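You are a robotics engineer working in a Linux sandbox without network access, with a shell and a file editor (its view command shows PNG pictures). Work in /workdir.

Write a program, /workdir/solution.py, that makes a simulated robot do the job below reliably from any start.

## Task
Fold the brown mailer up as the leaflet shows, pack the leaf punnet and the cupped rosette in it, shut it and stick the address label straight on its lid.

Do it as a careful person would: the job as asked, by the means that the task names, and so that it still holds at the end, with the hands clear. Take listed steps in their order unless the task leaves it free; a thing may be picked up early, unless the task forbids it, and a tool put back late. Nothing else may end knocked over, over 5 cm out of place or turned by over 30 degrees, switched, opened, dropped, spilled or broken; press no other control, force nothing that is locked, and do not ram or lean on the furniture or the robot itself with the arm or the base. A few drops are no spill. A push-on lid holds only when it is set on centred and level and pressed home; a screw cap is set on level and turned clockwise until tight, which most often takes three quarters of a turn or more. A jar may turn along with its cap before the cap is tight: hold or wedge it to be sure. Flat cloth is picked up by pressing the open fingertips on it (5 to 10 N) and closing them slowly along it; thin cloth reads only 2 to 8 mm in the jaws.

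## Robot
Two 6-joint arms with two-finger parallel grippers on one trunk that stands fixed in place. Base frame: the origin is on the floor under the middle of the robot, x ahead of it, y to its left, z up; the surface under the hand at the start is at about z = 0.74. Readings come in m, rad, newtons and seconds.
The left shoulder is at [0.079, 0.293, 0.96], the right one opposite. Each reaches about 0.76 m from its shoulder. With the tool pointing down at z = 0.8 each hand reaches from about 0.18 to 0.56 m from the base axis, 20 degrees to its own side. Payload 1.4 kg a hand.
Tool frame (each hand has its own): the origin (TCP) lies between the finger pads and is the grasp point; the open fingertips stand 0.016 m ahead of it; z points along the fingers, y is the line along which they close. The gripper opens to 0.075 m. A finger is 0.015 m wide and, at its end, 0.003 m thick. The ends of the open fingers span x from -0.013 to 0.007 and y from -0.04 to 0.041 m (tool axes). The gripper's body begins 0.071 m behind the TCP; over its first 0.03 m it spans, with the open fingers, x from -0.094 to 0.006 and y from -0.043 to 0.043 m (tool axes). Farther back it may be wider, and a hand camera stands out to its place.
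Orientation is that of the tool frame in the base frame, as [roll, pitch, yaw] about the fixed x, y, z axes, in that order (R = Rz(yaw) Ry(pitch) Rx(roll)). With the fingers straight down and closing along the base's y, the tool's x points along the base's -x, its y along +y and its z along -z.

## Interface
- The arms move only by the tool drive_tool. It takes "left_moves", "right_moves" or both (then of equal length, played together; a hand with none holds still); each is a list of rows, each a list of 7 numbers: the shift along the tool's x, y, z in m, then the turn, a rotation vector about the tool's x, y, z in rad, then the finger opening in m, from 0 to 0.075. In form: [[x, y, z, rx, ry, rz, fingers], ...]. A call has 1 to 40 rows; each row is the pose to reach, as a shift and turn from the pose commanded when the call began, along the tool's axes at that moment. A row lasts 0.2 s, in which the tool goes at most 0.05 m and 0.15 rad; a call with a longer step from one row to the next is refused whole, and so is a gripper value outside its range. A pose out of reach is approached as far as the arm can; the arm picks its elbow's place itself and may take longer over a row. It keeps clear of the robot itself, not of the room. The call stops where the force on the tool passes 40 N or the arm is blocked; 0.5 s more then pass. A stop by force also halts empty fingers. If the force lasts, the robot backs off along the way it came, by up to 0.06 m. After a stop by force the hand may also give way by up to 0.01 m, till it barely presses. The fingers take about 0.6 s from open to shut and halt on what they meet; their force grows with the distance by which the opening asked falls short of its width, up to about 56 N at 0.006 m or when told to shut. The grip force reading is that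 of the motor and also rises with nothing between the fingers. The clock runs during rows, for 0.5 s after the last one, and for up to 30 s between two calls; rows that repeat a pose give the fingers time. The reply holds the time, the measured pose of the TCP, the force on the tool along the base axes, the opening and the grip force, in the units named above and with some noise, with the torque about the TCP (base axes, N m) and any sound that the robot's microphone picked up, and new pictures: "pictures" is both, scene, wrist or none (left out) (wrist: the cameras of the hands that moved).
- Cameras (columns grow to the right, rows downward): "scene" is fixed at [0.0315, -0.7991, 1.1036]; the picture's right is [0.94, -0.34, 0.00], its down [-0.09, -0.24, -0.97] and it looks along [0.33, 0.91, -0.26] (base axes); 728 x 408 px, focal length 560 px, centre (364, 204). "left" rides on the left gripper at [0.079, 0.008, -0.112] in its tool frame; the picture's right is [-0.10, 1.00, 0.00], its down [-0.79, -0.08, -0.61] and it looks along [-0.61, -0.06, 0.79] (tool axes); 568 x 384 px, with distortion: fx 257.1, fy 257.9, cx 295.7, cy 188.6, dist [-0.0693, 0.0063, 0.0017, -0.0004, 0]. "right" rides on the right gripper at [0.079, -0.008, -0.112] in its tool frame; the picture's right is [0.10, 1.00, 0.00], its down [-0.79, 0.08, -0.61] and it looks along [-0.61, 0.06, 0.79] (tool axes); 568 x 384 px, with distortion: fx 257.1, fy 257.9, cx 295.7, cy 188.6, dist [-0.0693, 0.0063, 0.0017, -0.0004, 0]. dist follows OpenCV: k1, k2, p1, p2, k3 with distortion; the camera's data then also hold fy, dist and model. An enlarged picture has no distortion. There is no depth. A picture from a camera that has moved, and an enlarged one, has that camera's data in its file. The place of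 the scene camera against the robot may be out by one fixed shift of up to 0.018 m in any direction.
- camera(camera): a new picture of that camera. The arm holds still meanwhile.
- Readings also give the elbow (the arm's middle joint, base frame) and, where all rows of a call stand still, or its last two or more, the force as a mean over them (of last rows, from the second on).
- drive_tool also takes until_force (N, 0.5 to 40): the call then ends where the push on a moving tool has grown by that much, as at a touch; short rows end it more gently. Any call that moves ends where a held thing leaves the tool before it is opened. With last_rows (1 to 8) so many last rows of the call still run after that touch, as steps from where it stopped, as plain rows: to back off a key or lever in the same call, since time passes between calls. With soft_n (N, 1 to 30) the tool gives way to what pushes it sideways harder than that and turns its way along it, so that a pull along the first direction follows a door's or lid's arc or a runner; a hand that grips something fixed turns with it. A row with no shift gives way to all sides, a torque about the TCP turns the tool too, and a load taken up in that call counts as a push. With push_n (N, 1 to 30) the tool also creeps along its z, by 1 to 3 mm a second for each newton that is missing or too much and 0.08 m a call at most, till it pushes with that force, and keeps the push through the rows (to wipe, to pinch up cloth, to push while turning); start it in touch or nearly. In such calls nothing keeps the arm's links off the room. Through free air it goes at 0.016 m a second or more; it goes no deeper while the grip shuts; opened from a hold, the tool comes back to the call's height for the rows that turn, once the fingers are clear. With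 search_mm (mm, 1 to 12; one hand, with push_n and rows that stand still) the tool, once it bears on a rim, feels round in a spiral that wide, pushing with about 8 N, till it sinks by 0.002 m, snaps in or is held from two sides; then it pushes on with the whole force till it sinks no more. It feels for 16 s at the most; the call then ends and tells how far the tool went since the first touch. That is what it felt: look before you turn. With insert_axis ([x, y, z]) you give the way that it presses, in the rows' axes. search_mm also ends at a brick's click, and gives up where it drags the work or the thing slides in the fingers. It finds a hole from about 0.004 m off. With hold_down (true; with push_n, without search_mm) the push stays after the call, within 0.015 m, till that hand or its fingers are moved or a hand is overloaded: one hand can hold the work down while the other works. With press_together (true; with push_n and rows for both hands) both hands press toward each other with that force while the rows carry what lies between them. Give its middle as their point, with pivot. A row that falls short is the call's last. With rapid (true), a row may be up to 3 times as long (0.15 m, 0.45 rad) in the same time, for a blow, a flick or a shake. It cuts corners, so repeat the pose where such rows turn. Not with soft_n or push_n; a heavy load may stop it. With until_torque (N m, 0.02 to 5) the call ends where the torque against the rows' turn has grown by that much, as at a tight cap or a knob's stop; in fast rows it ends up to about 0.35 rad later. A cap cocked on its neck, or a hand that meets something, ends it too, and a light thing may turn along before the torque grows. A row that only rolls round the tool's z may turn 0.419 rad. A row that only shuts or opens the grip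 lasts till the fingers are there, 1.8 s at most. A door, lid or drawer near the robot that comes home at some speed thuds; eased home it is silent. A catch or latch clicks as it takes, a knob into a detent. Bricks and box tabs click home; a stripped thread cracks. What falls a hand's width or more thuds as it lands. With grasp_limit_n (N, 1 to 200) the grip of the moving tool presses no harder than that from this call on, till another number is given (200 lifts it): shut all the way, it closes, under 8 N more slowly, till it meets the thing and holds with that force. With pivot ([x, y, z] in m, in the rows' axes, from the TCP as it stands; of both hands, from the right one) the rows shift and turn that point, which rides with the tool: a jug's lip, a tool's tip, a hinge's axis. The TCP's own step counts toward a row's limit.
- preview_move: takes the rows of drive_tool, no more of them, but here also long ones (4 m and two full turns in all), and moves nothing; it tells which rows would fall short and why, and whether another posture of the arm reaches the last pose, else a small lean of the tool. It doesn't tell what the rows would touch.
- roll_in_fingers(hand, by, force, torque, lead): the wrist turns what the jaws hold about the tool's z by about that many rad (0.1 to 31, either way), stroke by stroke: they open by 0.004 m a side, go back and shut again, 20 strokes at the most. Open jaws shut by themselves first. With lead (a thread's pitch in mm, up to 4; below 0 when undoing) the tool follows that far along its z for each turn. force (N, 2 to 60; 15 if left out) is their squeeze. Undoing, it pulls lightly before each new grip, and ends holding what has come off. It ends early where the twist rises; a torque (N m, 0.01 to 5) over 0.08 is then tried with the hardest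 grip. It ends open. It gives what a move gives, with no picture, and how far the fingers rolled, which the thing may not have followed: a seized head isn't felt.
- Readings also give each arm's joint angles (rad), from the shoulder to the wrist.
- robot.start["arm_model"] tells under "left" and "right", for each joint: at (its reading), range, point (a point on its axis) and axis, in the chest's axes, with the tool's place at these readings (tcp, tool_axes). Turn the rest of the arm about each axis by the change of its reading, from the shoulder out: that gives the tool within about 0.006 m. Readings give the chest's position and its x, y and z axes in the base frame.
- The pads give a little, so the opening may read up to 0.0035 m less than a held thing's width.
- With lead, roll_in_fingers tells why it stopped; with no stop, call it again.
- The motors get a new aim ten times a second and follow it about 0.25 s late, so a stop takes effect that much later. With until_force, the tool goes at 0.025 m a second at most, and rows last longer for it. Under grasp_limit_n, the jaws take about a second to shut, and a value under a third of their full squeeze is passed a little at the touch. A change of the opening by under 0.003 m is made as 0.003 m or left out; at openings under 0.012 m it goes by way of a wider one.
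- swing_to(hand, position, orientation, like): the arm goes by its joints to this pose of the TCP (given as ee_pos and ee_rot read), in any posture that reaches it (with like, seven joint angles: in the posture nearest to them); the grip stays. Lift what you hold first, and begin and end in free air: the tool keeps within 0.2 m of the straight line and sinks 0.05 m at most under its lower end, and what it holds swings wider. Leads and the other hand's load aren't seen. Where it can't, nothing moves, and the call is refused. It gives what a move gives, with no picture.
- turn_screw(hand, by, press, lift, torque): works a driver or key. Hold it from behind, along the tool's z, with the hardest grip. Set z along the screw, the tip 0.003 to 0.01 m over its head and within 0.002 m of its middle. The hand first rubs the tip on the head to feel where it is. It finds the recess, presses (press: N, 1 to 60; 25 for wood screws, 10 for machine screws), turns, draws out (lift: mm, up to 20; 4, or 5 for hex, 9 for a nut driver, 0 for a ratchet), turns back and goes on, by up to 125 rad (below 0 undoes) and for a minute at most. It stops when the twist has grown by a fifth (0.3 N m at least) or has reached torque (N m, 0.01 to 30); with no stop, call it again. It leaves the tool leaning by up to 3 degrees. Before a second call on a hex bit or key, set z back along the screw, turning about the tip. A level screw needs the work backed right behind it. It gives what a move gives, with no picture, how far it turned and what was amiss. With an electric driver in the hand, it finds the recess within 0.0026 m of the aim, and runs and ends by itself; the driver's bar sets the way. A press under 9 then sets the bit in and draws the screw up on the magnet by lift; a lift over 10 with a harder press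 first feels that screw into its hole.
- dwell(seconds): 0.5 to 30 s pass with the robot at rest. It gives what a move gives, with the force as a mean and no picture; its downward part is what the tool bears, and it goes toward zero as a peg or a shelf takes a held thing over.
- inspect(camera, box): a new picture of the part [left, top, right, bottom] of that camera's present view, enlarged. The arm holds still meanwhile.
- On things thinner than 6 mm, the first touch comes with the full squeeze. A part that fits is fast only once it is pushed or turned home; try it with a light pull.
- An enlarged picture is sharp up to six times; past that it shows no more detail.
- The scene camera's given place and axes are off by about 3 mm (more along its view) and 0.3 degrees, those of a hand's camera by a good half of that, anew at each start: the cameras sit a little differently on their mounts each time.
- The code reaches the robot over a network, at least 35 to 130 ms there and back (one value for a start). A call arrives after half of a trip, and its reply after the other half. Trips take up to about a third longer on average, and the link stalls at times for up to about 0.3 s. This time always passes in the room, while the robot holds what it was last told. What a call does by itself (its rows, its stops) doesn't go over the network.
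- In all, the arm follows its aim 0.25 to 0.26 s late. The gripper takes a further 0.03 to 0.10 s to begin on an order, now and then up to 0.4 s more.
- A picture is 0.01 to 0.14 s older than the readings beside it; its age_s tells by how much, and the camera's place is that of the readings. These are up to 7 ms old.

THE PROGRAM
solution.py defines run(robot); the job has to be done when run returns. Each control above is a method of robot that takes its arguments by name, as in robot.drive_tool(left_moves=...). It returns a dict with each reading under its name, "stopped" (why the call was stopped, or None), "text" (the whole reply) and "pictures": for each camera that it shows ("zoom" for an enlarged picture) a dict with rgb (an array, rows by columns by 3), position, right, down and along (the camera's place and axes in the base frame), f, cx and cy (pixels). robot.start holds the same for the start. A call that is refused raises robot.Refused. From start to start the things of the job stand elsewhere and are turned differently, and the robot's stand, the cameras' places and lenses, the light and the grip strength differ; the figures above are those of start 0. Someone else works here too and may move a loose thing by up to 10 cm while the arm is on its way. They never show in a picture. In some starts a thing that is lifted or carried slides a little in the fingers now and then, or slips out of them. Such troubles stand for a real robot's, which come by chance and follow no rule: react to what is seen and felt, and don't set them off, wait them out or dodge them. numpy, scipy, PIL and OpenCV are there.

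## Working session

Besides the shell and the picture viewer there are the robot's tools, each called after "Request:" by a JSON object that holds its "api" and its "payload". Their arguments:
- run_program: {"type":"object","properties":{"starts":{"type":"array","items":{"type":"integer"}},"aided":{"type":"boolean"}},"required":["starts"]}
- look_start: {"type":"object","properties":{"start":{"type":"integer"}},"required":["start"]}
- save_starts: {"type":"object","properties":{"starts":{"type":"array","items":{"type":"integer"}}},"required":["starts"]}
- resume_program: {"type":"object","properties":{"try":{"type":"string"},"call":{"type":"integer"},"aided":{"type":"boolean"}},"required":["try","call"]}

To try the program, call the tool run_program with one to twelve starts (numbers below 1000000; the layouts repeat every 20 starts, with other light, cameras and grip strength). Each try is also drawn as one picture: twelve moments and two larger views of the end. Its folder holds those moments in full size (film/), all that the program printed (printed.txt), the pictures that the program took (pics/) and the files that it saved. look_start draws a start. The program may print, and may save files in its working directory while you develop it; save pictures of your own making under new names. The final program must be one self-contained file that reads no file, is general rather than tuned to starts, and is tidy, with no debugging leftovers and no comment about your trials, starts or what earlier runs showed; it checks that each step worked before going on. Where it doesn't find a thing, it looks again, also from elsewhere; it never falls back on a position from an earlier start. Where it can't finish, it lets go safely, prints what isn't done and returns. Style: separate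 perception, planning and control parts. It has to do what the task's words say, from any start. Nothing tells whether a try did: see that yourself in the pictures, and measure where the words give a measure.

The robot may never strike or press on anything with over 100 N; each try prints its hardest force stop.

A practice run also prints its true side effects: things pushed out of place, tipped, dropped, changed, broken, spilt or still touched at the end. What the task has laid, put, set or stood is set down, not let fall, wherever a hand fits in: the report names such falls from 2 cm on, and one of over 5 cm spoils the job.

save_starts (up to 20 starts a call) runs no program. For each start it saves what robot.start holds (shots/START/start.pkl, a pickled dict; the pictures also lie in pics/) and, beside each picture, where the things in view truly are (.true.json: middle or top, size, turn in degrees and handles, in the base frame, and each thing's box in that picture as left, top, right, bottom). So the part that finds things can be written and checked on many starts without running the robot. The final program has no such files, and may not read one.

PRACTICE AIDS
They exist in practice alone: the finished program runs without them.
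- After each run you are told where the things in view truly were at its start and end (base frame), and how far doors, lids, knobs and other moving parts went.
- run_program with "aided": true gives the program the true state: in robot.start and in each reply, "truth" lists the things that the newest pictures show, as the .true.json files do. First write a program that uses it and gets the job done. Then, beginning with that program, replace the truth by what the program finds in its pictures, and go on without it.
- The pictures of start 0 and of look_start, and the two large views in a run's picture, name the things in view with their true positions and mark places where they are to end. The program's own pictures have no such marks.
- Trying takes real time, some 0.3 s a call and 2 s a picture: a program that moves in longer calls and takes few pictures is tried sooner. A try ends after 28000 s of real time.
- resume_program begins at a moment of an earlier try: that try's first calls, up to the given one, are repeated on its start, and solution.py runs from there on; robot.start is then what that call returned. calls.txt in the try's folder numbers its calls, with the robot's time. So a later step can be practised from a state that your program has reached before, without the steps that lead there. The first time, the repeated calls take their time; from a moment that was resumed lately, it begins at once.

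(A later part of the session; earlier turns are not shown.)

```bash
cd /workdir/src; cat g_folds.py i_lid.py e_stroke.py
```

```text
# ======================================================================
# Planning: the folds. Each is a list of keys for the hand on the given side of the mailer.
# ======================================================================

SETTING_TIME, EAR_LEAST = 12, 85
WALLS = ("back", "front")


class Spring:
    """How far to fold a crease so that it stays at some angle: it keeps a share of what is beyond its elastic range."""

    ELASTIC, FARTHEST = 9, 160

    def __init__(self):
        self.shares, self.folds = [0.67], {}

    def top_for(self, name, rest):
        top, rested = self.folds.get(name, (self.ELASTIC, 0))
        return min(top + (rest - rested) / np.median(self.shares), self.FARTHEST)

    def note(self, name, top, rest):
        if 0.5 < rest / (top - self.ELASTIC) < 0.85:
            self.folds[name] = top, rest
            self.shares.append(rest / (top - self.ELASTIC))


def grasp_ways(mailer, panel, into, spread):
    """Orientations with the pads on a panel's faces, pointing about along `into` in the flat blank's axes."""
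    tilt = rot_z(-yaw_of(mailer.pose)) @ mailer.poses()[panel][:3, :3]
    z = unit(into)
    ways = tilt @ rot_z(np.arange(-spread, spread + 1, 6) * DEG) @ np.column_stack([np.cross(Z, z), Z, z])
    return np.concatenate([ways, ways @ rot_z(np.pi)])


ASTRIDE = (rot_x(np.arange(-24, 49, 3) * DEG)[:, None] @ rot_y(np.array([-6, 0, 6]) * DEG)
           @ rot_z(np.pi / 2) @ DOWN).reshape(-1, 3, 3)


BOTH_TIPS = (rot_z(np.arange(0, 360, 15) * DEG)[:, None] @ rot_y(np.arange(-45, 46, 9) * DEG) @ DOWN).reshape(-1, 3, 3)


def edge_way(side, trace, lean, bow):
    """The pads stand along the heading `trace` and lean across it; given for the right hand."""
    R = rot_z(trace * DEG) @ rot_x(lean * DEG) @ DOWN @ rot_y(-bow * DEG)
    return np.diag([SIDE[side], 1, 1]) @ R @ np.diag([1, SIDE[side], 1])


def hold_down(mailer, panel, u, v, opening):
    """Press a panel on the table with both fingertips."""
    def key(w, push=0, **options):
        return Key(mailer, panel, (u, v, w), (0, 0, -push), opening, BOTH_TIPS, **options)

    return [key(55), key(1.5, rows=10, rigid=True), key(1.5, 24, rows=4, rigid=True), key(1.5, 24, rigid=True)]


def scoop_back(mailer, side):
    """Raise the back of the flat blank: a pad pushes on the edge of the wing, lifts it by friction and slips under."""
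    s = SIDE[side]
    inward = heading(252 * DEG) * [s, 1, 1]

    def key(angle, way, pinch, lift, deep, rows, above=0, stop=True, **options):
        return Key(mailer.folded(back=angle), side + " wing", [92 * s, 194.5, above - 1.2] + deep * inward,
                   pinch * inward + lift * Z, 75, edge_way(side, *way), (-5.2, -s * 37.5, 0), rows, stop, **options)

    first = (182, 10, 0)
    keys = [key(0, first, 0, 0, -8, 1, 25), key(0, first, 0, 0, -8, 4, 5, settle=True), key(0, first, 0, -2, -8, 4),
            key(0, first, 6, -1, 0, 6, stop=False), key(0, first, 6, -1, 0, 2), key(8, first, 6, 1, 0, 7),
            key(8, (180, 12, 30), 6, 1, 0, 8), key(8, (148, 22, 30), 5, 1, 0, 8), key(16, (148, 22, 30), 3.5, 1.5, 0, 4),
            key(30, (148, 22, 30), 3, 1.5, 3, 6), key(50, (155, 22, 30), 2, 1, 10, 7),
            key(70, (160, 22, 30), 0.5, 1.2, 20, 8, wait=SETTING_TIME), key(50, (155, 22, 30), 0, 0, 10, 6, stop=False),
            key(24, (150, 22, 30), 0, 0, 0, 6, stop=False)]
    away = key(24, (150, 22, 30), 0, 0, -10, 6, 35)
    away.point[0] += s * 70 * MM
    return keys + [away]


def rocked(mailer):
    """The blank with its raised back pressed flat, so that its front stands off the table."""
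    angle = min(mailer.angles["back"] - 3 * DEG, 28 * DEG)
    return Mailer(mailer.pose @ PANELS["back"].fold(-angle), mailer.angles | {"back": angle})


def rock(mailer, side):
    """Rock the blank: one fingertip presses just behind the back crease, and the base comes up against the other."""
    s, blank, behind = SIDE[side], rocked(mailer), 14
    angle = blank.angles["back"]
    ahead = np.sqrt(77.5 ** 2 - (behind * np.sin(angle)) ** 2) - behind * np.cos(angle)
    way = edge_way(side, 180, np.arctan2(ahead * np.sin(angle), behind + ahead * np.cos(angle)) / DEG, 42)

    def key(w, push=0, **options):
        return Key(blank, "back", (45 * s, 49 + behind, w), (0, 0, -push), 75, way, (4, -s * 38.7, 0), **options)

    return [key(47), key(1.5, rows=10), key(1.5, 24, rows=4), key(1.5, 24)]


def sweep_front(mailer, side):
    """Fold the front wall of the rocked blank by its edge."""
    s, blank, start = SIDE[side], rocked(mailer), mailer.angles["front"] / DEG

    def key(angle, pinch, lift, opening, rows, point=(45, -112.9, -1.5), way=(180, -12, 20), up=22, **options):
        return Key(blank.folded(front=angle), "front", np.multiply(point, (s, 1, 1)), (0, pinch, lift), opening,
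                   edge_way(side, *way), (0, s * opening / 2, -up), rows, **options)

    top = partial(key, 100, 0, 3.5, 24, way=(180, -5, 25), up=18)
    return [key(start, 0, 0, 50, 1, (45, -140, 23)), key(start, 0, 0, 50, 5, (45, -124, -8), settle=True),
            key(start, 3, 1, 50, 5), key(start, 3, 2, 50, 2, stop=True), key(max(start, 30), 2.5, 3.5, 50, 6, stop=True),
            key(70, 0, 3.5, 36, 6), top(5), top(1, stop=True), key(70, 0, 1, 36, 5), key(30, 0, 0, 50, 6),
            key(30, 0, 0, 50, 6, (55, -165, 19))]


def push_back(mailer, side, top):
    """Fold the raised back wall to `top` and hold it there.

    At first the fingers' straight edge pushes on the lid's corner, as the wing would give way; then their tips move
    down to the wall itself.
    """
    s, start, lid = SIDE[side], mailer.degrees("back"), mailer.degrees("lid")
    ways = [rot_x(-lean * DEG) @ rot_y(s * bow * DEG) @ rot_z(np.pi / 2 + s * skew * DEG) @ DOWN
            for lean in range(-10, 31, 5) for bow in range(20, 41, 5) for skew in range(-20, 21, 10)]

    def corner(angle, u, v, deep, push=0, **options):
        bent = mailer.folded(back=angle, lid=max(lid, 9 * (push > 0)))
        return Key(bent, "lid", (s * u, v, 0), (-0.4 * s * push, -0.4 * push, push), 0, ways, (5, 0, -deep), **options)

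    def behind(angle, u, v, w, push=0, **options):
        return Key(mailer.folded(back=angle), "back", (s * u, v, w), (0, 0, push), **options)

    if start < 70:
        deep = min(20, 2.3 * start)
        keys = [corner(start, 95, 220, -25), corner(start, 92, 214, deep, settle=True), corner(start, 79, 207, deep, stop=True),
                *(corner(angle, 79, 203, 26, 1.5, rows=5, stop=True) for angle in (35, 50, 65, 80) if start + 8 < angle <= top)]
    else:
        keys = [behind(start, 130, 166, -30), behind(start, 80, 166, -14)]
    if top < 90:
        keys[-1].wait = SETTING_TIME
        return keys + [corner(28, 82, 207, 20), corner(28, 95, 220, 20), corner(28, 100, 220, -30)]
    stages = [(95, 76, 170, -4, 1.5), (112, 66, 135, -4, 2), (130, 55, 102, -3, 3)]
    return [*keys, *(behind(*stage, stop=True) for stage in stages), behind(top, 55, 98, -3, 4),
            behind(top, 55, 98, -3, 4, rows=2, wait=SETTING_TIME), *(behind(*stage[:4], stage[4] / 2) for stage in stages[::-1]),
            behind(84, 95, 160, -22), behind(84, 150, 160, -28)]


def take_front(mailer, side):
    """Pinch the front wall, which stands it upright."""
    s, angle = SIDE[side], min(mailer.angles["front"], np.pi / 2)
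    v = -49 - (64 * np.cos(angle) + 33 / np.tan(angle)) / 2
    ways = grasp_ways(mailer.folded(front=90), "front", Y, 48)
    ways = ways[ways[:, 0, 2] * s < -0.45]
    taken = Mailer(mailer.pose @ shift([0, (v + 49) * MM, 0]), mailer.angles).folded(front=90)
    u, opening = (38, 36) if mailer.angles[side + " outer"] > 1 else (48, 56)
    return [Key(mailer, "base", (s * (u + 20), v, 83), opening=opening, ways=ways),
            Key(mailer, "base", (s * u, v, 33), opening=opening, ways=ways, rigid=True, rows=8),
            Key(taken, "base", (s * u, -49, 33), ways=ways, rigid=True, rows=8, later_push=HOLD_FORCE)]


def fold_ear(mailer, side, wall, top):
    """Push an ear far round with one finger while the other backs its wall, so that it springs back square."""
    name, s, t = f"{side} {wall} ear", SIDE[side], 1 if wall == "back" else -1
    start = mailer.angles[name] / DEG
    ways = np.array([rot_z(s * t * skew * DEG) @ rot_y(s * by * DEG) @ rot_z((1 - s * t) * np.pi / 2) @ DOWN
                     for skew in range(-6, 31, 6) for by in range(6, 55, 3)])

    def key(angle, radius, height, opening, w=-2, push=0, **options):
        return Key(mailer.folded(**{name: angle}), name, (s * (80 + radius), t * (49 + height), w), (0, 0, push),
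                   opening, ways, (0, -s * opening / 2, 0), **options)

    sweep = [key(*stage, push=2) for stage in ((0, 30, 14, 38), (28, 30, 19, 38), (50, 30, 24, 38), (75, 30, 27, 35),
                                               (100, 28, 29, 33)) if stage[0] > start - 1]
    gap = 2 + 24 * np.sin(top * DEG)
    return [key(start, 62, 50, 38, -14), key(start, 32, 14, 38, -12, settle=True), *sweep,
            key(125, 26, 29, 26, push=2, rows=3, stop=True), key(top, 24, 28, gap, push=2, rows=5),
            key(top, 24, 28, gap, push=2, rows=2, wait=SETTING_TIME), key(125, 26, 27, 26, push=1, rows=5),
            key(100, 28, 25, 34, -3), key(90, 30, 25, 38, -14), key(90, 30, 55, 38, -45)]


def side_key(mailer, side, angles, radius, v, w, push=0, drag=0, opening=0, **options):
    """A fingertip lies behind the inner wall; of open jaws it is the inner one."""
    s = SIDE[side]
    if opening:
        options |= {"ways": ASTRIDE, "tool": (0, s * opening / 2, 0)}
    folded = mailer.folded(**dict(zip(side_parts(side), angles)))
    return Key(folded, side + " inner", (s * (153.1 + radius), v, w), (s * drag, 0, push), opening, **options)


def stand_outer(mailer, side):
    """For a flap that is curled already: the lower finger stands its outer wall up before the upper one folds the rest."""
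    s, start = SIDE[side], max(mailer.degrees(side + " outer"), 30)

    def key(angles, tilt, opening, push=0, down=0, w=-2, **options):
        folded = mailer.folded(**dict(zip(side_parts(side), angles)))
        return Key(folded, side + " outer", (s * 131, -8, w), (-s * down, 0, push), opening, rot_y(s * tilt * DEG) @ ASTRIDE,
                   (0, -s * opening / 2, 0), **options)

    outside = key((start, 0, 0), 52, 54)
    outside.point += outside.mailer.poses()[side + " outer"][:3, :3].T @ mailer.pose[:3, :3] @ [s * 0.06, 0, 0.01]
    outside.mailer = mailer.folded(**{side + " outer": start})
    return [outside, key((start, 55, 55), 52, 54, w=-6, rows=8), key((max(start, 72), 50, 45), 50, 54, 3, rows=4),
            key((91, 45, 35), 45, 54, 4, rows=5, stop=True), key((91, 55, 40), 22, 50, 4, 1.5, rows=5),
            key((91, 65, 55), 0, 45, 3, 2, rows=5, stop=True)]


def roll_side(mailer, side):
    """Sweep the raised side flap up, roll it in over the ears and bring the jaws round it; or go on from where it is."""
    key, start = partial(side_key, mailer, side), [mailer.degrees(name) for name in side_parts(side)]
    closing = [key((91, 72, 55), 45, -6, -3, 2, 1, 60, stop=True), key((90, 75, 80), 45, -5, -3, 2, 0.5, 36, rows=5, stop=True),
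               key((90, 85, 88), 44, -5, -1.5, opening=18, rows=5, stop=True, later_push=20)]
    if sum(start) > 235:
        return [key(start, -20, -5, -14, opening=36), key(start, 40, -5, -14, opening=36), closing[-1]]
    if sum(start[1:]) > 25:
        return [*stand_outer(mailer, side), key((91, 72, 55), 45, -6, -3, 1, 2.5, 46, rows=4, stop=True), *closing[1:]]
    return [key((8, 0, 0), 78, -34, -11), key((8, 0, 0), 50, -34, -9, stop=True),
            key((35, 0, 0), 47, -20, -10, 1.5), key((60, 0, 0), 42, -12, -4, 1.5), key((91, 0, 0), 38, -8, -3, 2, stop=True),
            key((91, 20, 0), 38, -8, -3, 3, opening=1), key((91, 30, 0), 39, -8, -3, 3, opening=66, rows=12, stop=True),
            key((91, 55, 10), 42, -8, -3, 3, 1, 66), key((91, 70, 25), 45, -8, -3, 3, 1, 66, stop=True), *closing]


def ear_works(mailer, side):
    """The strokes for those ears of a side that are not in yet."""
    return [fold_ear(mailer, side, wall, 148) for wall in WALLS if mailer.degrees(f"{side} {wall} ear") < EAR_LEAST]


def roll_works(mailer, side):
    ears = [f"{side} {wall} ear" for wall in WALLS]
    return [roll_side(mailer.folded(**{ear: max(mailer.degrees(ear), 90) for ear in ears}), side)]


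def press_ridge(mailer, side, force):
    """Leave the side wall and press its ridge home."""
    s = SIDE[side]

    def key(v, w, opening, push=0, **options):
        return Key(mailer, "base", (s * 80, v, w), (0, 0, -push), opening, ASTRIDE, **options)

    return [key(-5, 20, 30), key(-12, 80, 30, rows=6), key(-12, 80, 0, rows=4), key(-10, 65, 0, rows=4),
            key(-10, 65, 0, force, rows=4), key(-10, 65, 0, force, rows=3, stop=True), key(-10, 66, 0, rows=2),
            key(-25, 100, 0)]


# ======================================================================
# Planning: the lid
# ======================================================================

LID_TILT = 60


def overhang(mailer, side):
    """By how many degrees the open lid leans too far forward for the side flap to rise past its wing."""
    corner = apply(inv(mailer.pose) @ mailer.poses()[side + " wing"], np.array([SIDE[side] * 126, 156, 0]) * MM)
    return (0.048 - corner[1]) / 0.044 / DEG


def push_lid_back(mailer, side):
    """Push the open lid back by its inner face, so that it does not overhang the box."""
    start = mailer.degrees("lid")
    end = start - 12 - 1.5 * max(overhang(mailer, side), 0)

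    def key(angle, v, w, push=0, **options):
        return Key(mailer.folded(lid=angle), "lid", (35 * SIDE[side], v, w), (0, 0, -push), **options)

    return [key(start, 200, 35), key(start, 192, 6), key(end, 192, 2, 2.5, rows=8), key(end, 192, 2, 2.5, rows=2, wait=4),
            key(end + 12, 192, 8, rows=4), key(end + 12, 200, 35)]


def lid_works(mailer, side):
    return [push_lid_back(mailer, side)]


def take_lid(mailer, side):
    """Pinch the upper corner of the lid, to steady it for the far wing, and then tilt it for the other hand."""
    s, start = SIDE[side], mailer.angles["lid"] / DEG

    def key(angle, u=48, v=197, down=0, opening=0, **options):
        folded = mailer.folded(lid=angle)
        ways = grasp_ways(folded, "lid", (-s * 0.56, -0.83, 0), 18)
        return Key(folded, "lid", (s * u, v, 0), -down * folded.poses()["lid"][2, :3], opening,
                   ways[s * ways[:, 0, 0] > 0], **({"rigid": True} | options))

    return [key(start, 90, 266, opening=34, rigid=False), key(start, opening=34, rows=8, settle=True),
            key(start, rows=4), key(start, down=9, rows=4, stop=True), key((start + LID_TILT) / 2), key(LID_TILT)]


def fold_wing(mailer, side, top):
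    """Push a wing far round with one finger, the other backing the lid."""
    name, s = side + " wing", SIDE[side]
    start = mailer.angles[name] / DEG
< truncated lines 288-370 >
...("lid")

    def key(lid, w, push=0, **options):
        folded = mailer.folded(lid=lid, tuck=max(170 - lid, 90))
        down = -push * folded.poses()["lid"][2, :3]
        return Key(folded, "lid", (32 * SIDE[side], 182, w), (down + push * Z) / 2, **options)

    half = [key(64, -1.5, 3.5, rows=7, stop=True)] * int(start < 64)
    return [key(start, -28), key(start, -6), *half, key(max(start, 80), -1.5, 4, rows=6), key(90, -1.5, force / 2, rows=4, stop=True),
            key(90, -1.5, force, rows=4, wait=SETTING_TIME), key(90, -2, rows=4), key(90, -40)]


# ======================================================================
# Planning: strokes of a hand on the mailer
# ======================================================================

def orientation_grid(leans=90, rolls=24, widest=66 * DEG):
    """Evenly spread orientations of a tool that points more or less down."""
    k = np.arange(leans)
    by, toward = np.arccos(1 - (1 - np.cos(widest)) * k / (leans - 1)), k * np.pi * (3 - np.sqrt(5))
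    leaned = rot_z(toward) @ rot_y(by) @ rot_z(-toward)
    return (leaned[:, None] @ rot_z(np.arange(rolls) * 2 * np.pi / rolls) @ DOWN).reshape(-1, 3, 3)


ANY_WAY = orientation_grid()
NO_ARM = np.array([[0, 0, 0, 0.001]])
TABLE = (shift([0.5, 0.0, TABLE_TOP - 0.1]), cuboid(2.0, 2.0, 0.2))


def shortage(have, want, scale):
    return (np.maximum(want - have, 0) / scale) ** 2


class Key:
    """A moment of a stroke: a point of the tool lies at a point of a panel and pushes.

    Lengths are in mm and forces in N, along the axes of the flat blank; `ways` are the tool's allowed orientations
    in the level frame of the mailer, and `later_push` is a downward push that is to follow at this pose.
    """

    def __init__(self, mailer, panel, point, push=(0, 0, 0), opening=0, ways=ANY_WAY, tool=(0, 0, 0), rows=1,
                 stop=False, rigid=False, wait=0, settle=False, insist=False, later_push=0):
        self.mailer, self.panel, self.rows, self.rigid = mailer, panel, rows, rigid
        self.stop, self.wait, self.settle, self.insist = stop or settle or insist or wait > 0, wait, settle, insist
        self.point, self.push = np.array(point) * MM, np.array(push, float)
        self.opening, self.tool = opening * MM, TIP + np.array(tool) * MM
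        self.ways = rot_z(yaw_of(mailer.pose)) @ np.reshape(ways, (-1, 3, 3))
        self.reached, self.later_cost, self.later_push = False, 0, later_push

    def place(self):
        return apply(self.mailer.poses()[self.panel], self.point)

    def force(self):
        return self.mailer.poses()[self.panel][:3, :3] @ self.push

    def span(self):
        """The opening with which the hand is rated: what is held between the jaws is not in their way."""
        return max(self.opening, 0.022 * self.rigid)

    def poses(self):
        return tip_pose(self.ways, self.place(), self.tool)

    def strain(self):
        return self.force() - self.later_push * Z

    def cost(self, judge):
        return np.zeros(1) if self.reached else judge.cost(self.poses(), self.span(), self.slabs(), self.strain()) + self.later_cost

    def slabs(self):
        """The panels as obstacles. Those being touched are thickened on their far side, so nothing goes through."""
        slabs = self.mailer.boxes()
        if self.opening == 0 and abs(self.point[2]) > CARD / 3:
            for name in family(self.panel):
                if name == self.panel or abs(self.mailer.angles[name]) < 20 * DEG and self.panel != "base":
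                    slabs[name] = slabs[name][0] @ shift(-np.sign(self.point[2]) * BACKING / 2 * Z), PANELS[name].thick_slab
        return slabs

    def toward(self, other, t):
        """The moment a fraction t of the way to the other key."""
        between = copy.copy(other)
        between.mailer = self.mailer.toward(other.mailer, t)
        point = self.point if self.panel == other.panel else apply(inv(self.mailer.poses()[other.panel]), self.place())
        push = self.force() @ self.mailer.poses()[other.panel][:3, :3]
        between.point, between.push = point + t * (other.point - point), push + t * (other.push - push)
        between.opening = self.opening + t * (other.opening - self.opening)
        between.tool = self.tool + t * (other.tool - self.tool)
        between.stop = other.stop and t == 1
        return between


class Judge:
    """Rates poses of one hand: 0 is comfortable and clear of everything, a few is tight, 100 or more will not do."""

    def __init__(self, arm, things, other_arm):
        self.arm, self.other_arm = arm, other_arm
        self.things = Blocks(TRUNK | things)

    def parts(self, poses, opening, slabs, push=(0, 0, 0)):
        """The costs of each pose by cause; `slabs` are the panels, which only the fingertips may come near.

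        The command for a push lies well beyond the pose, and has to keep off the robot's plinth too.
        """
        q = inverse(self.arm.hand, poses)
        readings = q - self.arm.calibration.values[:6]
        margin = joint_margin(readings)
        costs = {"joints": shortage(margin, 0.3, 0.12) + 100 * (margin < 0.06),
                 "stretch": shortage(q[:, 2] - FOREARM_BEND, 1.1, 0.25)}
        live = np.flatnonzero(margin >= 0.06)
        if len(live) == 0:
            return costs
        balls = arm_balls(self.arm.hand, q[live], opening)
        tips = apply(poses[live], TIP + np.outer([-0.5, 0.5], Y) * opening)
        from_tips = np.linalg.norm(balls[:, :, None, :3] - tips[:, None], axis=3).min(2)
        padded = balls + np.clip(0.16 * from_tips - 5 * MM, -5 * MM, 8 * MM)[..., None] * [0, 0, 0, 1]
        panels = Blocks({"table": TABLE} | slabs)
        found = dict(zip(panels.names, shortage(panels.gaps(padded[:, :-5]), 0, 3 * MM)))
        gaps = self.things.gaps(balls[:, :-5])
        found |= zip(self.things.names, shortage(gaps, 15 * MM, 6 * MM) + 100 * (gaps < 2 * MM))
        gap = gap_between(balls, self.other_arm)
        found["other arm"] = shortage(gap, 35 * MM, 10 * MM) + 100 * (gap < 10 * MM)
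        if np.linalg.norm(push) > 5:
            commanded = arm_balls(self.arm.hand, readings[live] + self.arm.lead(q[live], push), opening)
            gap = Blocks({"plinth": PLINTH}).gaps(commanded[:, :-5])[0]
            found["command"] = shortage(gap, 8 * MM, 5 * MM) + 100 * (gap < -12 * MM)
        for name, cost in found.items():
            costs[name] = np.zeros(len(poses))
            costs[name][live] = cost
        return costs

    def cost(self, poses, opening, slabs, push=(0, 0, 0)):
        return sum(self.parts(poses, opening, slabs, push).values()) + 0.5 * (1 + poses[:, 2, 2])


class Stroke:
    """The rows of a stroke through its keys, with the tool turned the best way at each."""

    def __init__(self, judge, keys, step=0.008):
        self.hand = judge.arm.hand
        chosen, self.cost = self._best_ways(judge, keys)
        self.corners = list(zip(chosen, keys))
        self.rows = self.corners[:1]
        for A, B, a, b in zip(chosen, chosen[1:], keys, keys[1:]):
            way = 2 * np.linalg.norm(a.toward(b, 0.5).place() - a.place())
            turn = np.abs(inverse(self.hand, A) - inverse(self.hand, B)).max()
            count = max(b.rows, int(max(way / step, turn / 0.09) + 0.5))
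            for t in np.arange(1, count + 1) / count:
                key = a.toward(b, t)
                self.rows.append((tip_pose(blend(A, B, t)[:3, :3], key.place(), key.tool), key))
        self.cost += 100 * (judge.arm.margin(np.array([T for T, _ in self.rows])).min() < 0.01)

    def _best_ways(self, judge, keys, kept=250):
        layers, total, before, best = [], None, None, None
        for key in keys:
            poses, cost = key.poses(), key.cost(judge)
            best = best if key.rigid and layers else np.argsort(cost)[:kept]
            q, cost, parents = inverse(self.hand, poses[best]), cost[best], None
            if total is not None:
                moves = total + 2 * ((q[:, None] - before) ** 2).sum(2) + 1e4 * key.rigid * (1 - np.eye(len(q), len(before)))
                parents, cost = moves.argmin(1), cost + moves.min(1)
            layers.append((poses[best], parents))
            total, before = cost, q
        at, chosen = total.argmin(), []
        for poses, parents in layers[::-1]:
            chosen.insert(0, poses[at])
            at = None if parents is None else parents[at]
        return chosen, total.min()

    def samples(self, count):
        return [self.rows[int(k)] for k in np.linspace(0, len(self.rows) - 1, count)]

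    def swept(self):
        """Balls that fill the room which the arm and the moving panels need."""
        arm = np.vstack([arm_balls(self.hand, inverse(self.hand, T), key.opening) for T, key in self.corners + self.samples(10)])
        arm = arm[np.unique(np.round(arm / 0.014), axis=0, return_index=True)[1]]
        points = np.array([borders(key.mailer)[0, ::6] for _, key in self.samples(16)])
        moving = points[np.linalg.norm(points - points[0], axis=2) > 0.03]
        return np.vstack([arm, np.pad(moving, ((0, 0), (0, 1)), constant_values=-0.014)])

    def parts(self):
        """The rows from one stop to the next."""
        ends = [k + 1 for k, (_, key) in enumerate(self.rows[:-1]) if k and key.stop]
        return [self.rows[a:b] for a, b in zip([0] + ends, ends + [None])]


def swept(strokes):
    return np.vstack([NO_ARM, *(stroke.swept() for stroke in strokes)])


# ======================================================================
# Planning: where the mailer should lie for the next strokes, and how to drag it there
# ======================================================================

SITES = level_pose(*grid(np.arange(0.29, 0.445, 0.0125), np.arange(-0.2, 0.201, 0.02), TABLE_TOP + CARD / 2,
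                         np.arange(-115, -64, 5) * DEG))
DRAG_FORCE, HOLD_FORCE = 13, 20
UPRIGHT = orientation_grid(14, 12, 36 * DEG)


def crowding(mailer, moves, things, every=7):
    """The cost of the mailer's nearness to the things, after each of the moves. Brushing the leaflet does no harm."""
    gaps = things.gaps(moved_balls(moves, np.pad(borders(mailer)[0, ::every], ((0, 0), (0, 1)))))
    return sum(shortage(gap, 10 * MM, 12 * MM) if name == "leaflet" else shortage(gap, 14 * MM, 5 * MM) + 40 * (gap < MM)
               for name, gap in zip(things.names, gaps))


def total_cost(strokes, things):
    """The cost of strokes, and of the room that the mailer takes up meanwhile."""
    crowded = max(crowding(key.mailer, np.eye(4)[None], things, 2)[0] for stroke in strokes for _, key in stroke.corners)
    return sum(stroke.cost for stroke in strokes) + crowded


def rough_cost(strokes, moves, judges, every):
    """The cost of strokes after each of the moves, were the tool's turn against the mailer left as it is."""
    total = 0
    for stroke in strokes:
        judge = judges[stroke.hand]
        costs = [judge.cost(moves @ T, key.span(), {}, key.strain()) + crowding(key.mailer, moves, judge.things) / 3
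                 for T, key in stroke.corners[::-every]]
        total += 2 * np.mean(costs, axis=0) + 0.5 * np.max(costs, axis=0)
    return total


def apart(sites, site):
    """How unlike some sites are to another: 1 for a shift of 25 mm, or a turn of 8 degrees."""
    return np.hypot(np.linalg.norm(sites[:, :2, 3] - site[:2, 3], axis=1) / 0.025, wrap(yaw_of(sites) - yaw_of(site)) / (8 * DEG))


def way_to(mailer, site, things):
    """The sites by which the mailer gets to the given one, round a corner if need be, and the cost of that way."""
    here = mailer.site()
    start, end = (np.array([*T[:3, 3], yaw_of(T)]) for T in (here, site))
    xs, ys, _, yaws = np.linspace(start, end, 3).T
    corners = np.column_stack(grid(xs, [*ys, ys.min() - 0.04, ys.max() + 0.04], end[2], yaws))
    stages = np.concatenate([np.linspace(start, corners, 7), np.linspace(corners, end, 7)[1:]])
    crowded = crowding(mailer, level_pose(*stages.reshape(-1, 4).T) @ inv(here), things, 3).reshape(len(stages), -1)
    corners = level_pose(*corners.T)
    longer = apart(corners, here) + apart(corners, site) - apart(site[None], here)
    cost = 2 * np.maximum(crowded.max(0) - max(crowded[0, 0], crowded[-1, 0], 2), 0) + 0.5 * longer
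    best = cost.argmin()
    return [corners[best], site][int(longer[best] < 0.01):], cost[best]


def choose_site(mailer, plan, usual, judges):
    """The site at which the strokes that `plan` makes for a mailer are easiest, and what they cost there."""
    here, things = mailer.site(), judges["left"].things
    toll = 0.15 * apart(SITES, here) + (apart(SITES, usual) / 5) ** 2
    among, best, found = np.arange(len(SITES)), usual, {}
    for _ in range(3):
        strokes = plan(mailer.placed(best), without=EVERYTHING)
        for every, kept in ((4, 160), (1, 60)):
            guess = toll[among] + rough_cost(strokes, SITES[among] @ inv(best), judges, every)
            among = among[np.argsort(guess)[:kept]]
        for _ in range(4):
            if len(among):
                k, site = among[0], SITES[among[0]]
                toll[k] += way_to(mailer, site, things)[1]
                found[k] = total_cost(plan(mailer.placed(site)), things)
                among = among[apart(SITES[among], site) > 1]
        k = min(found, key=lambda k: found[k] + toll[k])
        best, among = SITES[k], np.setdiff1d(np.flatnonzero(apart(SITES, SITES[k]) < 3.5), list(found))
    return best, found[k]


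def drag_holds(mailer, goal, judges):
    """For each hand, a pose in the mailer's frame at which its fingertip can press and take the blank to the goal."""
    stages = [mailer.toward(mailer.placed(goal), t) for t in (0, 0.5, 1)]
    options = {}
    for hand in HANDS:
        spots = ([(45, 0)] + [(115, 0), (180, 0)] * int(mailer.degrees(hand + " outer") < 4)
                 + [(45, 80), (45, 160)] * int(mailer.degrees("back") < 4))
        holds = np.concatenate([tip_pose(UPRIGHT, np.array([SIDE[hand] * u, v, 1.5]) * MM) for u, v in spots])
        cost = sum(judges[hand].cost(stage.pose @ holds, 0, stage.boxes(), -DRAG_FORCE * Z)
                   + shortage(apply(stage.pose @ holds, TIP)[:, 0], 0.28, 0.01) for stage in stages)
        best = np.argsort(cost.reshape(len(spots), -1))[:, :3] + len(UPRIGHT) * np.arange(len(spots))[:, None]
        options[hand] = [(holds[k], cost[k], [arm_balls(hand, inverse(hand, stage.pose @ holds[k]), 0) for stage in stages])
                         for k in best.ravel()]

    def pair_cost(pair):
        (A, cost_a, balls_a), (B, cost_b, balls_b) = pair
        gap = min(map(gap_between, balls_a, balls_b))
        return cost_a + cost_b + shortage(gap, 0.04, 0.004) + shortage(np.linalg.norm(A[:3, 3] - B[:3, 3]), 0.22, 0.05)

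    pair = min(itertools.product(*options.values()), key=pair_cost)
    if pair_cost(pair) > 100:
        raise Trouble("the hands cannot both reach the blank to drag it")
    return {hand: option[0] for hand, option in zip(HANDS, pair)}
```

```bash
cd /workdir/dev; cat sm.sh w.sh rl.sh; ls ../runs | tail -20; cat full.py
```

```text
#!/bin/bash
# sm.sh run from-pattern [maxlines]
sed -n "/$2/,\$p" /workdir/runs/$1/dev.txt | grep -v '^     #' | grep -vE 'spring|left the tool|^  site|stroke on .* cost [0-9]\.[0-9] $|^$' | sed 's/ t=[0-9]*$//; s/^  //; s/ track / /; s/out of reach, approached as far as the arm can: row [0-9]*//' | sed -E "s/ (r|l)(fe|be|i|t)[+-]([0-9]|1[0-5])\b//g; s/ BAD//; s/stopped in row.*passed its limit/FORCE/; s/\(the readings.*//" | cut -c1-${4:-150} | head -${3:-40}
#!/bin/bash
# w.sh run from-pattern [lines] [cols]: with the WATCH lines
sed -n "/$2/,\$p" /workdir/runs/$1/dev.txt | grep -vE 'spring|^  site|^$|left the tool' | sed -E 's/ t=[0-9]*$//; s/^ +//; s/ track / /; s/out of reach, approached as far as the arm can: row [0-9]*//; s/ (F|B)=(89|90|91)//g; s/ [rl][fb]e[=?](9[0-9]|8[5-9])//g; s/ BAD//; s/stopped in row.*passed its limit/FORCE/; s/\(the readings.*//; s/ (r|l)(fe|be|i|t)[+-]([0-9]|1[0-5])\b//g' | cut -c1-${4:-150} | head -${3:-40}
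#!/bin/bash
# rl.sh run : the rolls
awk '/^#[0-9]+ /{on=($2=="roll")} on' /workdir/runs/$1/dev.txt | grep -vE 'spring|left the tool|^  site|stroke on .* cost [0-9]\.[0-9] $|^$|flat w(8|9)' | sed -E 's/ t=[0-9]*$//; s/^  //; s/ track / /; s/ s=0\.[0-9]+//; s/ \|.*//; s/out of reach, approached as far as the arm can: row [0-9]*//; s/stopped in row.*passed its limit.*/FORCE/; s/TROUBLE a move was stopped.*//; s/ l?r?[fb]e[=?](9[0-9]|8[5-9]|-?1?[0-9])\b//g; s/\(1 is at the shoulder\)//; s/~~ ([0-9]+) heard: click.*/click\1/; s/ and [0-9.]+ rad.*//' | grep -v '^$' | cut -c1-125 | paste -sd'~' | sed 's/~#\([0-9]*\) roll/\n#\1 roll/g'
109_start5
109_start6
109_start7
109_start9
110_start7
111_start6
112_start6
113_start6
114_start23
114_start24
114_start25
114_start27
114_start28
114_start33
114_start34
114_start35
114_start36
114_start37
114_start38
114_start39

import traceback,time as _time
USE_TRUTH=True; STOP_AFTER=None; DEV={'O':np.eye(4)}
TN={'label':'address label','board':'small brown potting board','punnet':'leaf punnet','rosette':'cupped rosette'}
def lean_pic(p):
    p=copy.copy(p); p.depth=p.depth.astype(np.float16); return p
def truly(robot,M):
    O=DEV['O']; t=true_mailer(robot.seen,M.placed(inv(O)@M.pose)); return t.placed(O@t.pose)
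def differ(M,t,names):
    d=untwist(inv(t.pose)@M.pose); k={v:SHORT[n] for n,v in LONG.items()}
    a={k[n]:(M.angles[n]-t.angles[n])/DEG for n in names}
    bad=np.linalg.norm(d[:2])>.004 or abs(d[5])>2*DEG or any(abs(x)>(7 if n[1:] not in('t','i') else 14) for n,x in a.items())
    return bad,'%.1f %.1f %.1f %.1f° '%(*d[:3]*1000,d[5]/DEG)+' '.join(f'{n}{x:+.0f}' for n,x in a.items() if abs(x)>2.5)
_best=best_fit
def best_fit(*a): DEV['tracker']=t=_best(*a); DEV['targs']=a; return t
def complete(rig,hand,M,names,most=2):
    r=rig.robot; tried=set()
    for n in names:
        for cam in (hand,'scene'):
            if most and n not in [LONG.get(k) for k in r.seen] and 'truth' in r.start:
                c=rig.camera(cam); at=c.project(apply(M.poses()[n],np.r_[CENTRE[n],0]*MM))
                if 0<at[0]<c.width and 0<at[1]<c.height:
                    at=np.clip(at,[50,34],[c.width-50,c.height-34]); r.inspect(camera=cam,box=[int(x) for x in (*(at-[50,34]),*(at+[50,34]))]); most-=1
def shown(M,r):
    seen={SHORT[n] for n in r.seen if n in SHORT}; return re.sub(r'(\w+)=',lambda m:m[1]+('=' if m[1] in seen else '?'),show(M))
_track=Eye.track
def track(s,hand,spreads,*a,**k):
    r=s.rig.robot; r.seen={}; err=None; DEV['tracker']=None
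    try: _track(s,hand,spreads,*a,**k)
    except Trouble as e: err=e
    tr=DEV['tracker']
    if tr is None: raise err
    complete(s.rig,hand,tr.mailer,tr.loose)
    t=truly(r,tr.mailer) if r.seen else None
    bad,txt=differ(tr.mailer,t,[LONG[n] for n in r.seen if n in LONG]) if t else (False,'')
    say(f"  #{r.calls} track {hand[0]}{len(tr.maps)} s={tr.support():.2f}",shown(t,r) if t else show(tr.mailer),'|',txt,'BAD'*int(bad),err or '')
    pics,*rest=DEV['targs']; keep(f'tr_{r.calls:04d}',([lean_pic(p) for p in pics],*rest,t,list(r.seen)))
    if t and USE_TRUTH and (bad or err): s.scene.mailer=t
    elif err: raise err
Eye.track=track
_search=Look.search
def search(s,pictures,frame,reach,turn):
    T,rating=_search(s,pictures,frame,reach,turn); r=DEV['robot']; n=next(k for k,v in LOOKS.items() if v is s); t=r.truth.get(TN.get(n.replace('loose ','')))
    e=' err %.1f %.1f %.1f°'%(*(T[:2,3]-apply(DEV['O'],t['centre'])[:2])*1000,wrap(yaw_of(T)-t['yaw']*DEG)/DEG) if t else ''
    say(f'  #{r.calls} look {n} {reach[0]:.2f} r={rating:.2f} (%.0f %.0f %.0f)'%(*T[:2,3]*1000,yaw_of(T)/DEG)+e)
    keep(f'lk_{r.calls:04d}',(n,[lean_pic(p) for p in pictures],frame,reach,turn,t,DEV['O'])); return T,rating
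Look.search=search
_psc=Eye.place_scene_camera
def psc(s):
    r=s.rig.robot; _psc(s); M=s.scene.mailer
    if r.seen:
        DEV['O']=np.eye(4); DEV['O']=M.site()@inv(truly(r,M).site()); say(f'  #{r.calls} blank',show(M),'offset',(M.pose[:2,3]-apply(inv(DEV['O']),M.pose[:3,3])[:2])*1000,'%.1f°'%(yaw_of(DEV['O'])/DEG),len(s.sightings),len(s.blanks))
Eye.place_scene_camera=psc
_follow=Hands.follow
def follow(s,stroke,*a,**k):
    if k.get('parts',slice(None)).start is None: say(f'  #{s.rig.robot.calls} {stroke.hand} stroke on {stroke.rows[-1][1].panel} cost %.1f'%stroke.cost,why(s,stroke) if stroke.cost>12 else '')
    _follow(s,stroke,*a,**k)
def why(s,S):
    J=s.judge(S.hand); worst={}
    for T,k in S.rows[::2]:
        for n,c in J.parts(T[None],k.span(),k.slabs(),k.strain()).items(): worst[n]=max(worst.get(n,0),c[0])
    return {n:round(float(c)) for n,c in worst.items() if c>2}
Hands.follow=follow
_site=Job.site_for
def site_for(s,*a):
    T,c=_site(s,*a); say('  site (%.0f %.0f %.0f) %.1f'%(*T[:2,3]*1000,yaw_of(T)/DEG,c)); return T,c
Job.site_for=site_for
def save(job,name):
    rig=copy.copy(job.rig); rig.lenses={n:copy.copy(l) for n,l in rig.lenses.items()}
    for l in rig.lenses.values(): l.rgb=l.depth=None
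    r=job.rig.robot; keep(f'ck_{r.calls:04d}',(r.calls,(rig,job.scene,job.spring,job.holds,DEV['O'],DEV['stage'],{k:v for k,v in job.__dict__.items() if k not in('rig','scene','spring','holds','hands','eye')}))); say(f'#{r.calls} {name} t={job.rig.reply["time"]:.0f}')
def stepped(name):
    f=getattr(Job,name)
    def g(s,*a):
        save(s,name+' '+' '.join(x for x in a if isinstance(x,str)))
        try: return f(s,*a)
        except Trouble as e: say('  TROUBLE',e); raise
    setattr(Job,name,g)
for _n in 'scoop lift_back sweep set_back set_ear roll put_in straighten_lid set_wing bend_flap tuck_flap stick_label fold_sides pack'.split(): stepped(_n)
_note=Spring.note
def note(s,name,top,rest): say('  spring %s top %.0f rest %.1f share %.3f'%(name,top,rest,rest/(top-9))); _note(s,name,top,rest)
Spring.note=note
def begin(robot):
    if 'CHECKPOINT' in globals():
        robot,rig,scene,spring,holds,DEV['O'],stage,*more=restore(robot)
        for l in rig.lenses.values(): l.depth=np.full((l.height,l.width),9,np.float32)
        job=object.__new__(Job); job.rig,job.scene,job.spring,job.holds=rig,scene,spring,holds; job.hands=Hands(rig,scene); job.eye=Eye(job.hands); job.latched=set(); job.__dict__.update(*more)
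    else: robot=Spy(robot); job=Job(robot); stage=None
    DEV['robot']=robot; DEV['stage']=stage; return job
def go_on(job):
    stages=job.stages(); names=list(stages); t0=_time.time()
    try:
        for n in names[names.index(DEV['stage']) if DEV['stage'] else 0:]:
            DEV['stage']=n; stages[n]()
            if n==STOP_AFTER: break
        print('done',DEV['stage'])
    except Exception as e:
        print('FAILED in',DEV['stage'],repr(e)); say(traceback.format_exc()[-900:] if not isinstance(e,Trouble) else '')
    save(job,'end real %.0f'%(_time.time()-t0))
def run(robot): go_on(begin(robot))
WATCH=False
def follow2(s,stroke,approach=True,braced=False,parts=slice(None),**o):
    if not WATCH: return follow(s,stroke,approach,braced,parts=parts,**o)
    r=s.rig.robot; P=stroke.parts(); idx=list(range(len(P)))[parts]
    for j in idx:
        (follow if j==0 else _follow)(s,stroke,approach and j==idx[0],braced,parts=slice(j or None,j+1),**o); k=P[j][-1][1]; a=s.rig[stroke.hand]
        r.seen={}; complete(s.rig,stroke.hand,k.mailer,[k.panel if k.panel!='base' else 'front']); r.camera(camera=stroke.hand) if WATCH>2 else 0; r.camera(camera='scene') if WATCH>1 or not r.seen else 0; t=truly(r,k.mailer)
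        f3=lambda v:'%.0f,%.0f,%.0f'%tuple(v*1000); say('     #%d'%r.calls,f3(apply(inv(t.poses()[k.panel])@a.tool(),k.tool)),'/',f3(k.point),'lag',f3(a.lag()@t.pose[:3,:3]),'w%.0f'%(a.width*1000),shown(t,r))
Hands.follow=follow2

_flat=Job.flatten
def flat(s,side):
    a=s.mailer.pose[:3,3]; c=s.rig.robot.calls
    try: _flat(s,side)
    finally: say('  flat w%.1f moved %.1f calls %d'%(s.rig[side].width*1000,(s.mailer.pose[:3,3]-a)@s.mailer.pose[:3,0]*1000,s.rig.robot.calls-c))
Job.flatten=flat
_bring=Job.bring
def bring(s,hand,site,*a):
    say('  #%d bring %s (%.0f %.0f %.0f)'%(s.rig.robot.calls,hand,*site[:2,3]*1000,yaw_of(site)/DEG)); _bring(s,hand,site,*a)
Job.bring=bring
```

```bash
cd /workdir/src; sed -n 44,128p i_lid.py
```

```text
def fold_wing(mailer, side, top):
    """Push a wing far round with one finger, the other backing the lid."""
    name, s = side + " wing", SIDE[side]
    start = mailer.angles[name] / DEG
    ways = np.array([rot_z(s * skew * DEG) @ rot_y(s * by * DEG) @ rot_z((1 - s) * np.pi / 2) @ DOWN
                     for skew in range(-6, 31, 6) for by in range(40, 71, 5)])

    def key(angle, radius, height, opening, w=-2, push=0, **options):
        return Key(mailer.folded(**{name: angle}), name, (s * (72.2 + radius), 111.6 + height, w), (0, 0, push),
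                   opening, ways, (0, -s * opening / 2, 0), **options)

    sweep = [key(22, 44, 43, 46, push=3.5, rows=5), key(44, 45, 44, 46, push=3, rows=5, stop=True),
             key(64, 45, 46, 46, push=2.5, rows=4, stop=True), key(84, 41, 50, 44, push=2.5, rows=4), key(102, 35, 54, 39, push=2)]
    sweep = [step for step in sweep if step.mailer.angles[name] > start * DEG]
    gap = 2 + 28 * np.sin(top * DEG)
    return [key(start, 75, 55, 46, -16), key(start, 43, 42, 46, -12, settle=True), *sweep,
            key(125, 30, 55, 29, push=2, rows=3, stop=True), key(top, 28, 55, gap, push=2, rows=5),
            key(top, 28, 55, gap, push=2, rows=2, wait=SETTING_TIME), key(125, 30, 55, 29, push=1, rows=5),
            key(100, 32, 55, 38, -3), key(90, 34, 55, 42, -14), key(90, 34, 65, 42, -65)]


def jaws_along_v(side, tilt):
    """Orientations whose jaws close in the mailer's v-w plane, the far finger higher by the tilt."""
    return rot_x(tilt) @ rot_y(SIDE[side] * np.arange(20, 39, 6) * DEG) @ rot_z((1 + SIDE[side]) * np.pi / 2) @ DOWN


def lower_lid(mailer, side):
    """Take the tilted lid over and push it on till its flap lies on the front wall."""
    s, start, flat = SIDE[side], mailer.angles["lid"] / DEG, jaws_along_v(side, 0)

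    def key(angle, u, v, w, down=0, **options):
        folded = mailer.folded(lid=angle)
        return Key(folded, "lid", (s * u, v, w), -down * folded.poses()["lid"][2, :3], **options)

    return [key(start, 35, 180, -40), key(start, 22, 173, -9, settle=True), key(start + 2, 20, 173, -1.5, 2, rows=3, stop=True),
            key(74, 20, 173, -1.5, 3, stop=True),
            key(87, 20, 173, -1.5, 4, ways=flat), key(87, 20, 173, -1.5, 4, ways=flat, rows=2, wait=4)]


def astride_tuck(mailer, side, lid, tuck, down=0, push=0, over_lid=0, over_tuck=0, **options):
    """One finger lies on or over the lid, and the other on or over its flap."""
    s, folded = SIDE[side], mailer.folded(lid=lid, tuck=tuck)
    poses = folded.placed(np.eye(4)).poses()
    points = {"lid": np.array([20 * s, 173, -1.5 - over_lid]), "tuck": np.array([20 * s, 245 if push else 241, -1.5 - over_tuck])}
    across = apply(poses["lid"], points["lid"] * MM) - apply(poses["tuck"], points["tuck"] * MM)
    opening = np.linalg.norm(across) / MM
    panel, finger = ("tuck", s) if push else ("lid", -s)
    return Key(folded, panel, points[panel], push * (Z - 0.3 * Y) - down * poses[panel][2, :3], opening,
               jaws_along_v(side, np.arctan2(across[2], across[1])), (0, finger * opening / 2, 0), **options)


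def bend_tuck(mailer, side):
    """With one finger holding the lid down, the other bends the flap down round the front wall."""
    key = partial(astride_tuck, mailer, side)
    raised = key(87, 0, 4, over_tuck=12, rows=10, stop=True)
    shut = Key(raised.mailer, "lid", raised.point / MM, raised.push, 1, jaws_along_v(side, -12 * DEG), rows=4)
    return [shut, raised, key(87, 0, 20, rows=4, stop=True), key(87, 12, 26, rows=4), key(87, 34, 24, rows=6, stop=True),
            key(87, 10, 3, over_tuck=8, rows=6), key(65, 15, over_lid=10, over_tuck=5), key(50, 15, over_lid=25, over_tuck=15)]


def back_box(mailer, side):
    """Set a finger behind the back wall, in line with the other hand's."""
    u = -20 * SIDE[side]
    return [Key(mailer, "back", (u, 135, -35)), Key(mailer, "back", (u, 101, -12), settle=True),
            Key(mailer, "back", (u, 101, -4), rows=3, stop=True)]


def tuck_in(mailer, side):
    """Push the end of the bent flap toward the lid's hinge, and dip into the box before it like a shoehorn."""
    s, start = SIDE[side], (mailer.degrees("lid"), mailer.degrees("tuck"))

    def key(lid, tuck, tilt, push=0, dip=0, clear=0, **options):
        folded = mailer.folded(lid=lid, tuck=tuck)
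        force = push * rot_x(-dip * DEG)[:, 1] @ folded.placed(np.eye(4)).poses()["tuck"][:3, :3]
        return Key(folded, "tuck", (20 * s, 265, -1.5), force, 0, jaws_along_v(side, tilt * DEG),
                   (0, -s * (4.5 + clear), -14), **options)

    sweep = [key(60, 32, -8, 6, 20, rows=5, stop=True), key(55, 55, -6, 6.5, 17, rows=5, insist=True),
             key(46, 80, 0, 3.5, 14, rows=5, stop=True), key(39, 102, 10, 2.6, 12, rows=5, stop=True)]
    return [key(*start, -8, clear=30), key(*start, -8, clear=6, settle=True), key(*start, -8, 1.5, 20, rows=3),
            *(step for step in sweep if step.mailer.degrees("tuck") > start[1] + 5),
            key(36, 121, 16, 2.1, 10, rows=6, insist=True), key(53, 122, 18)]
```

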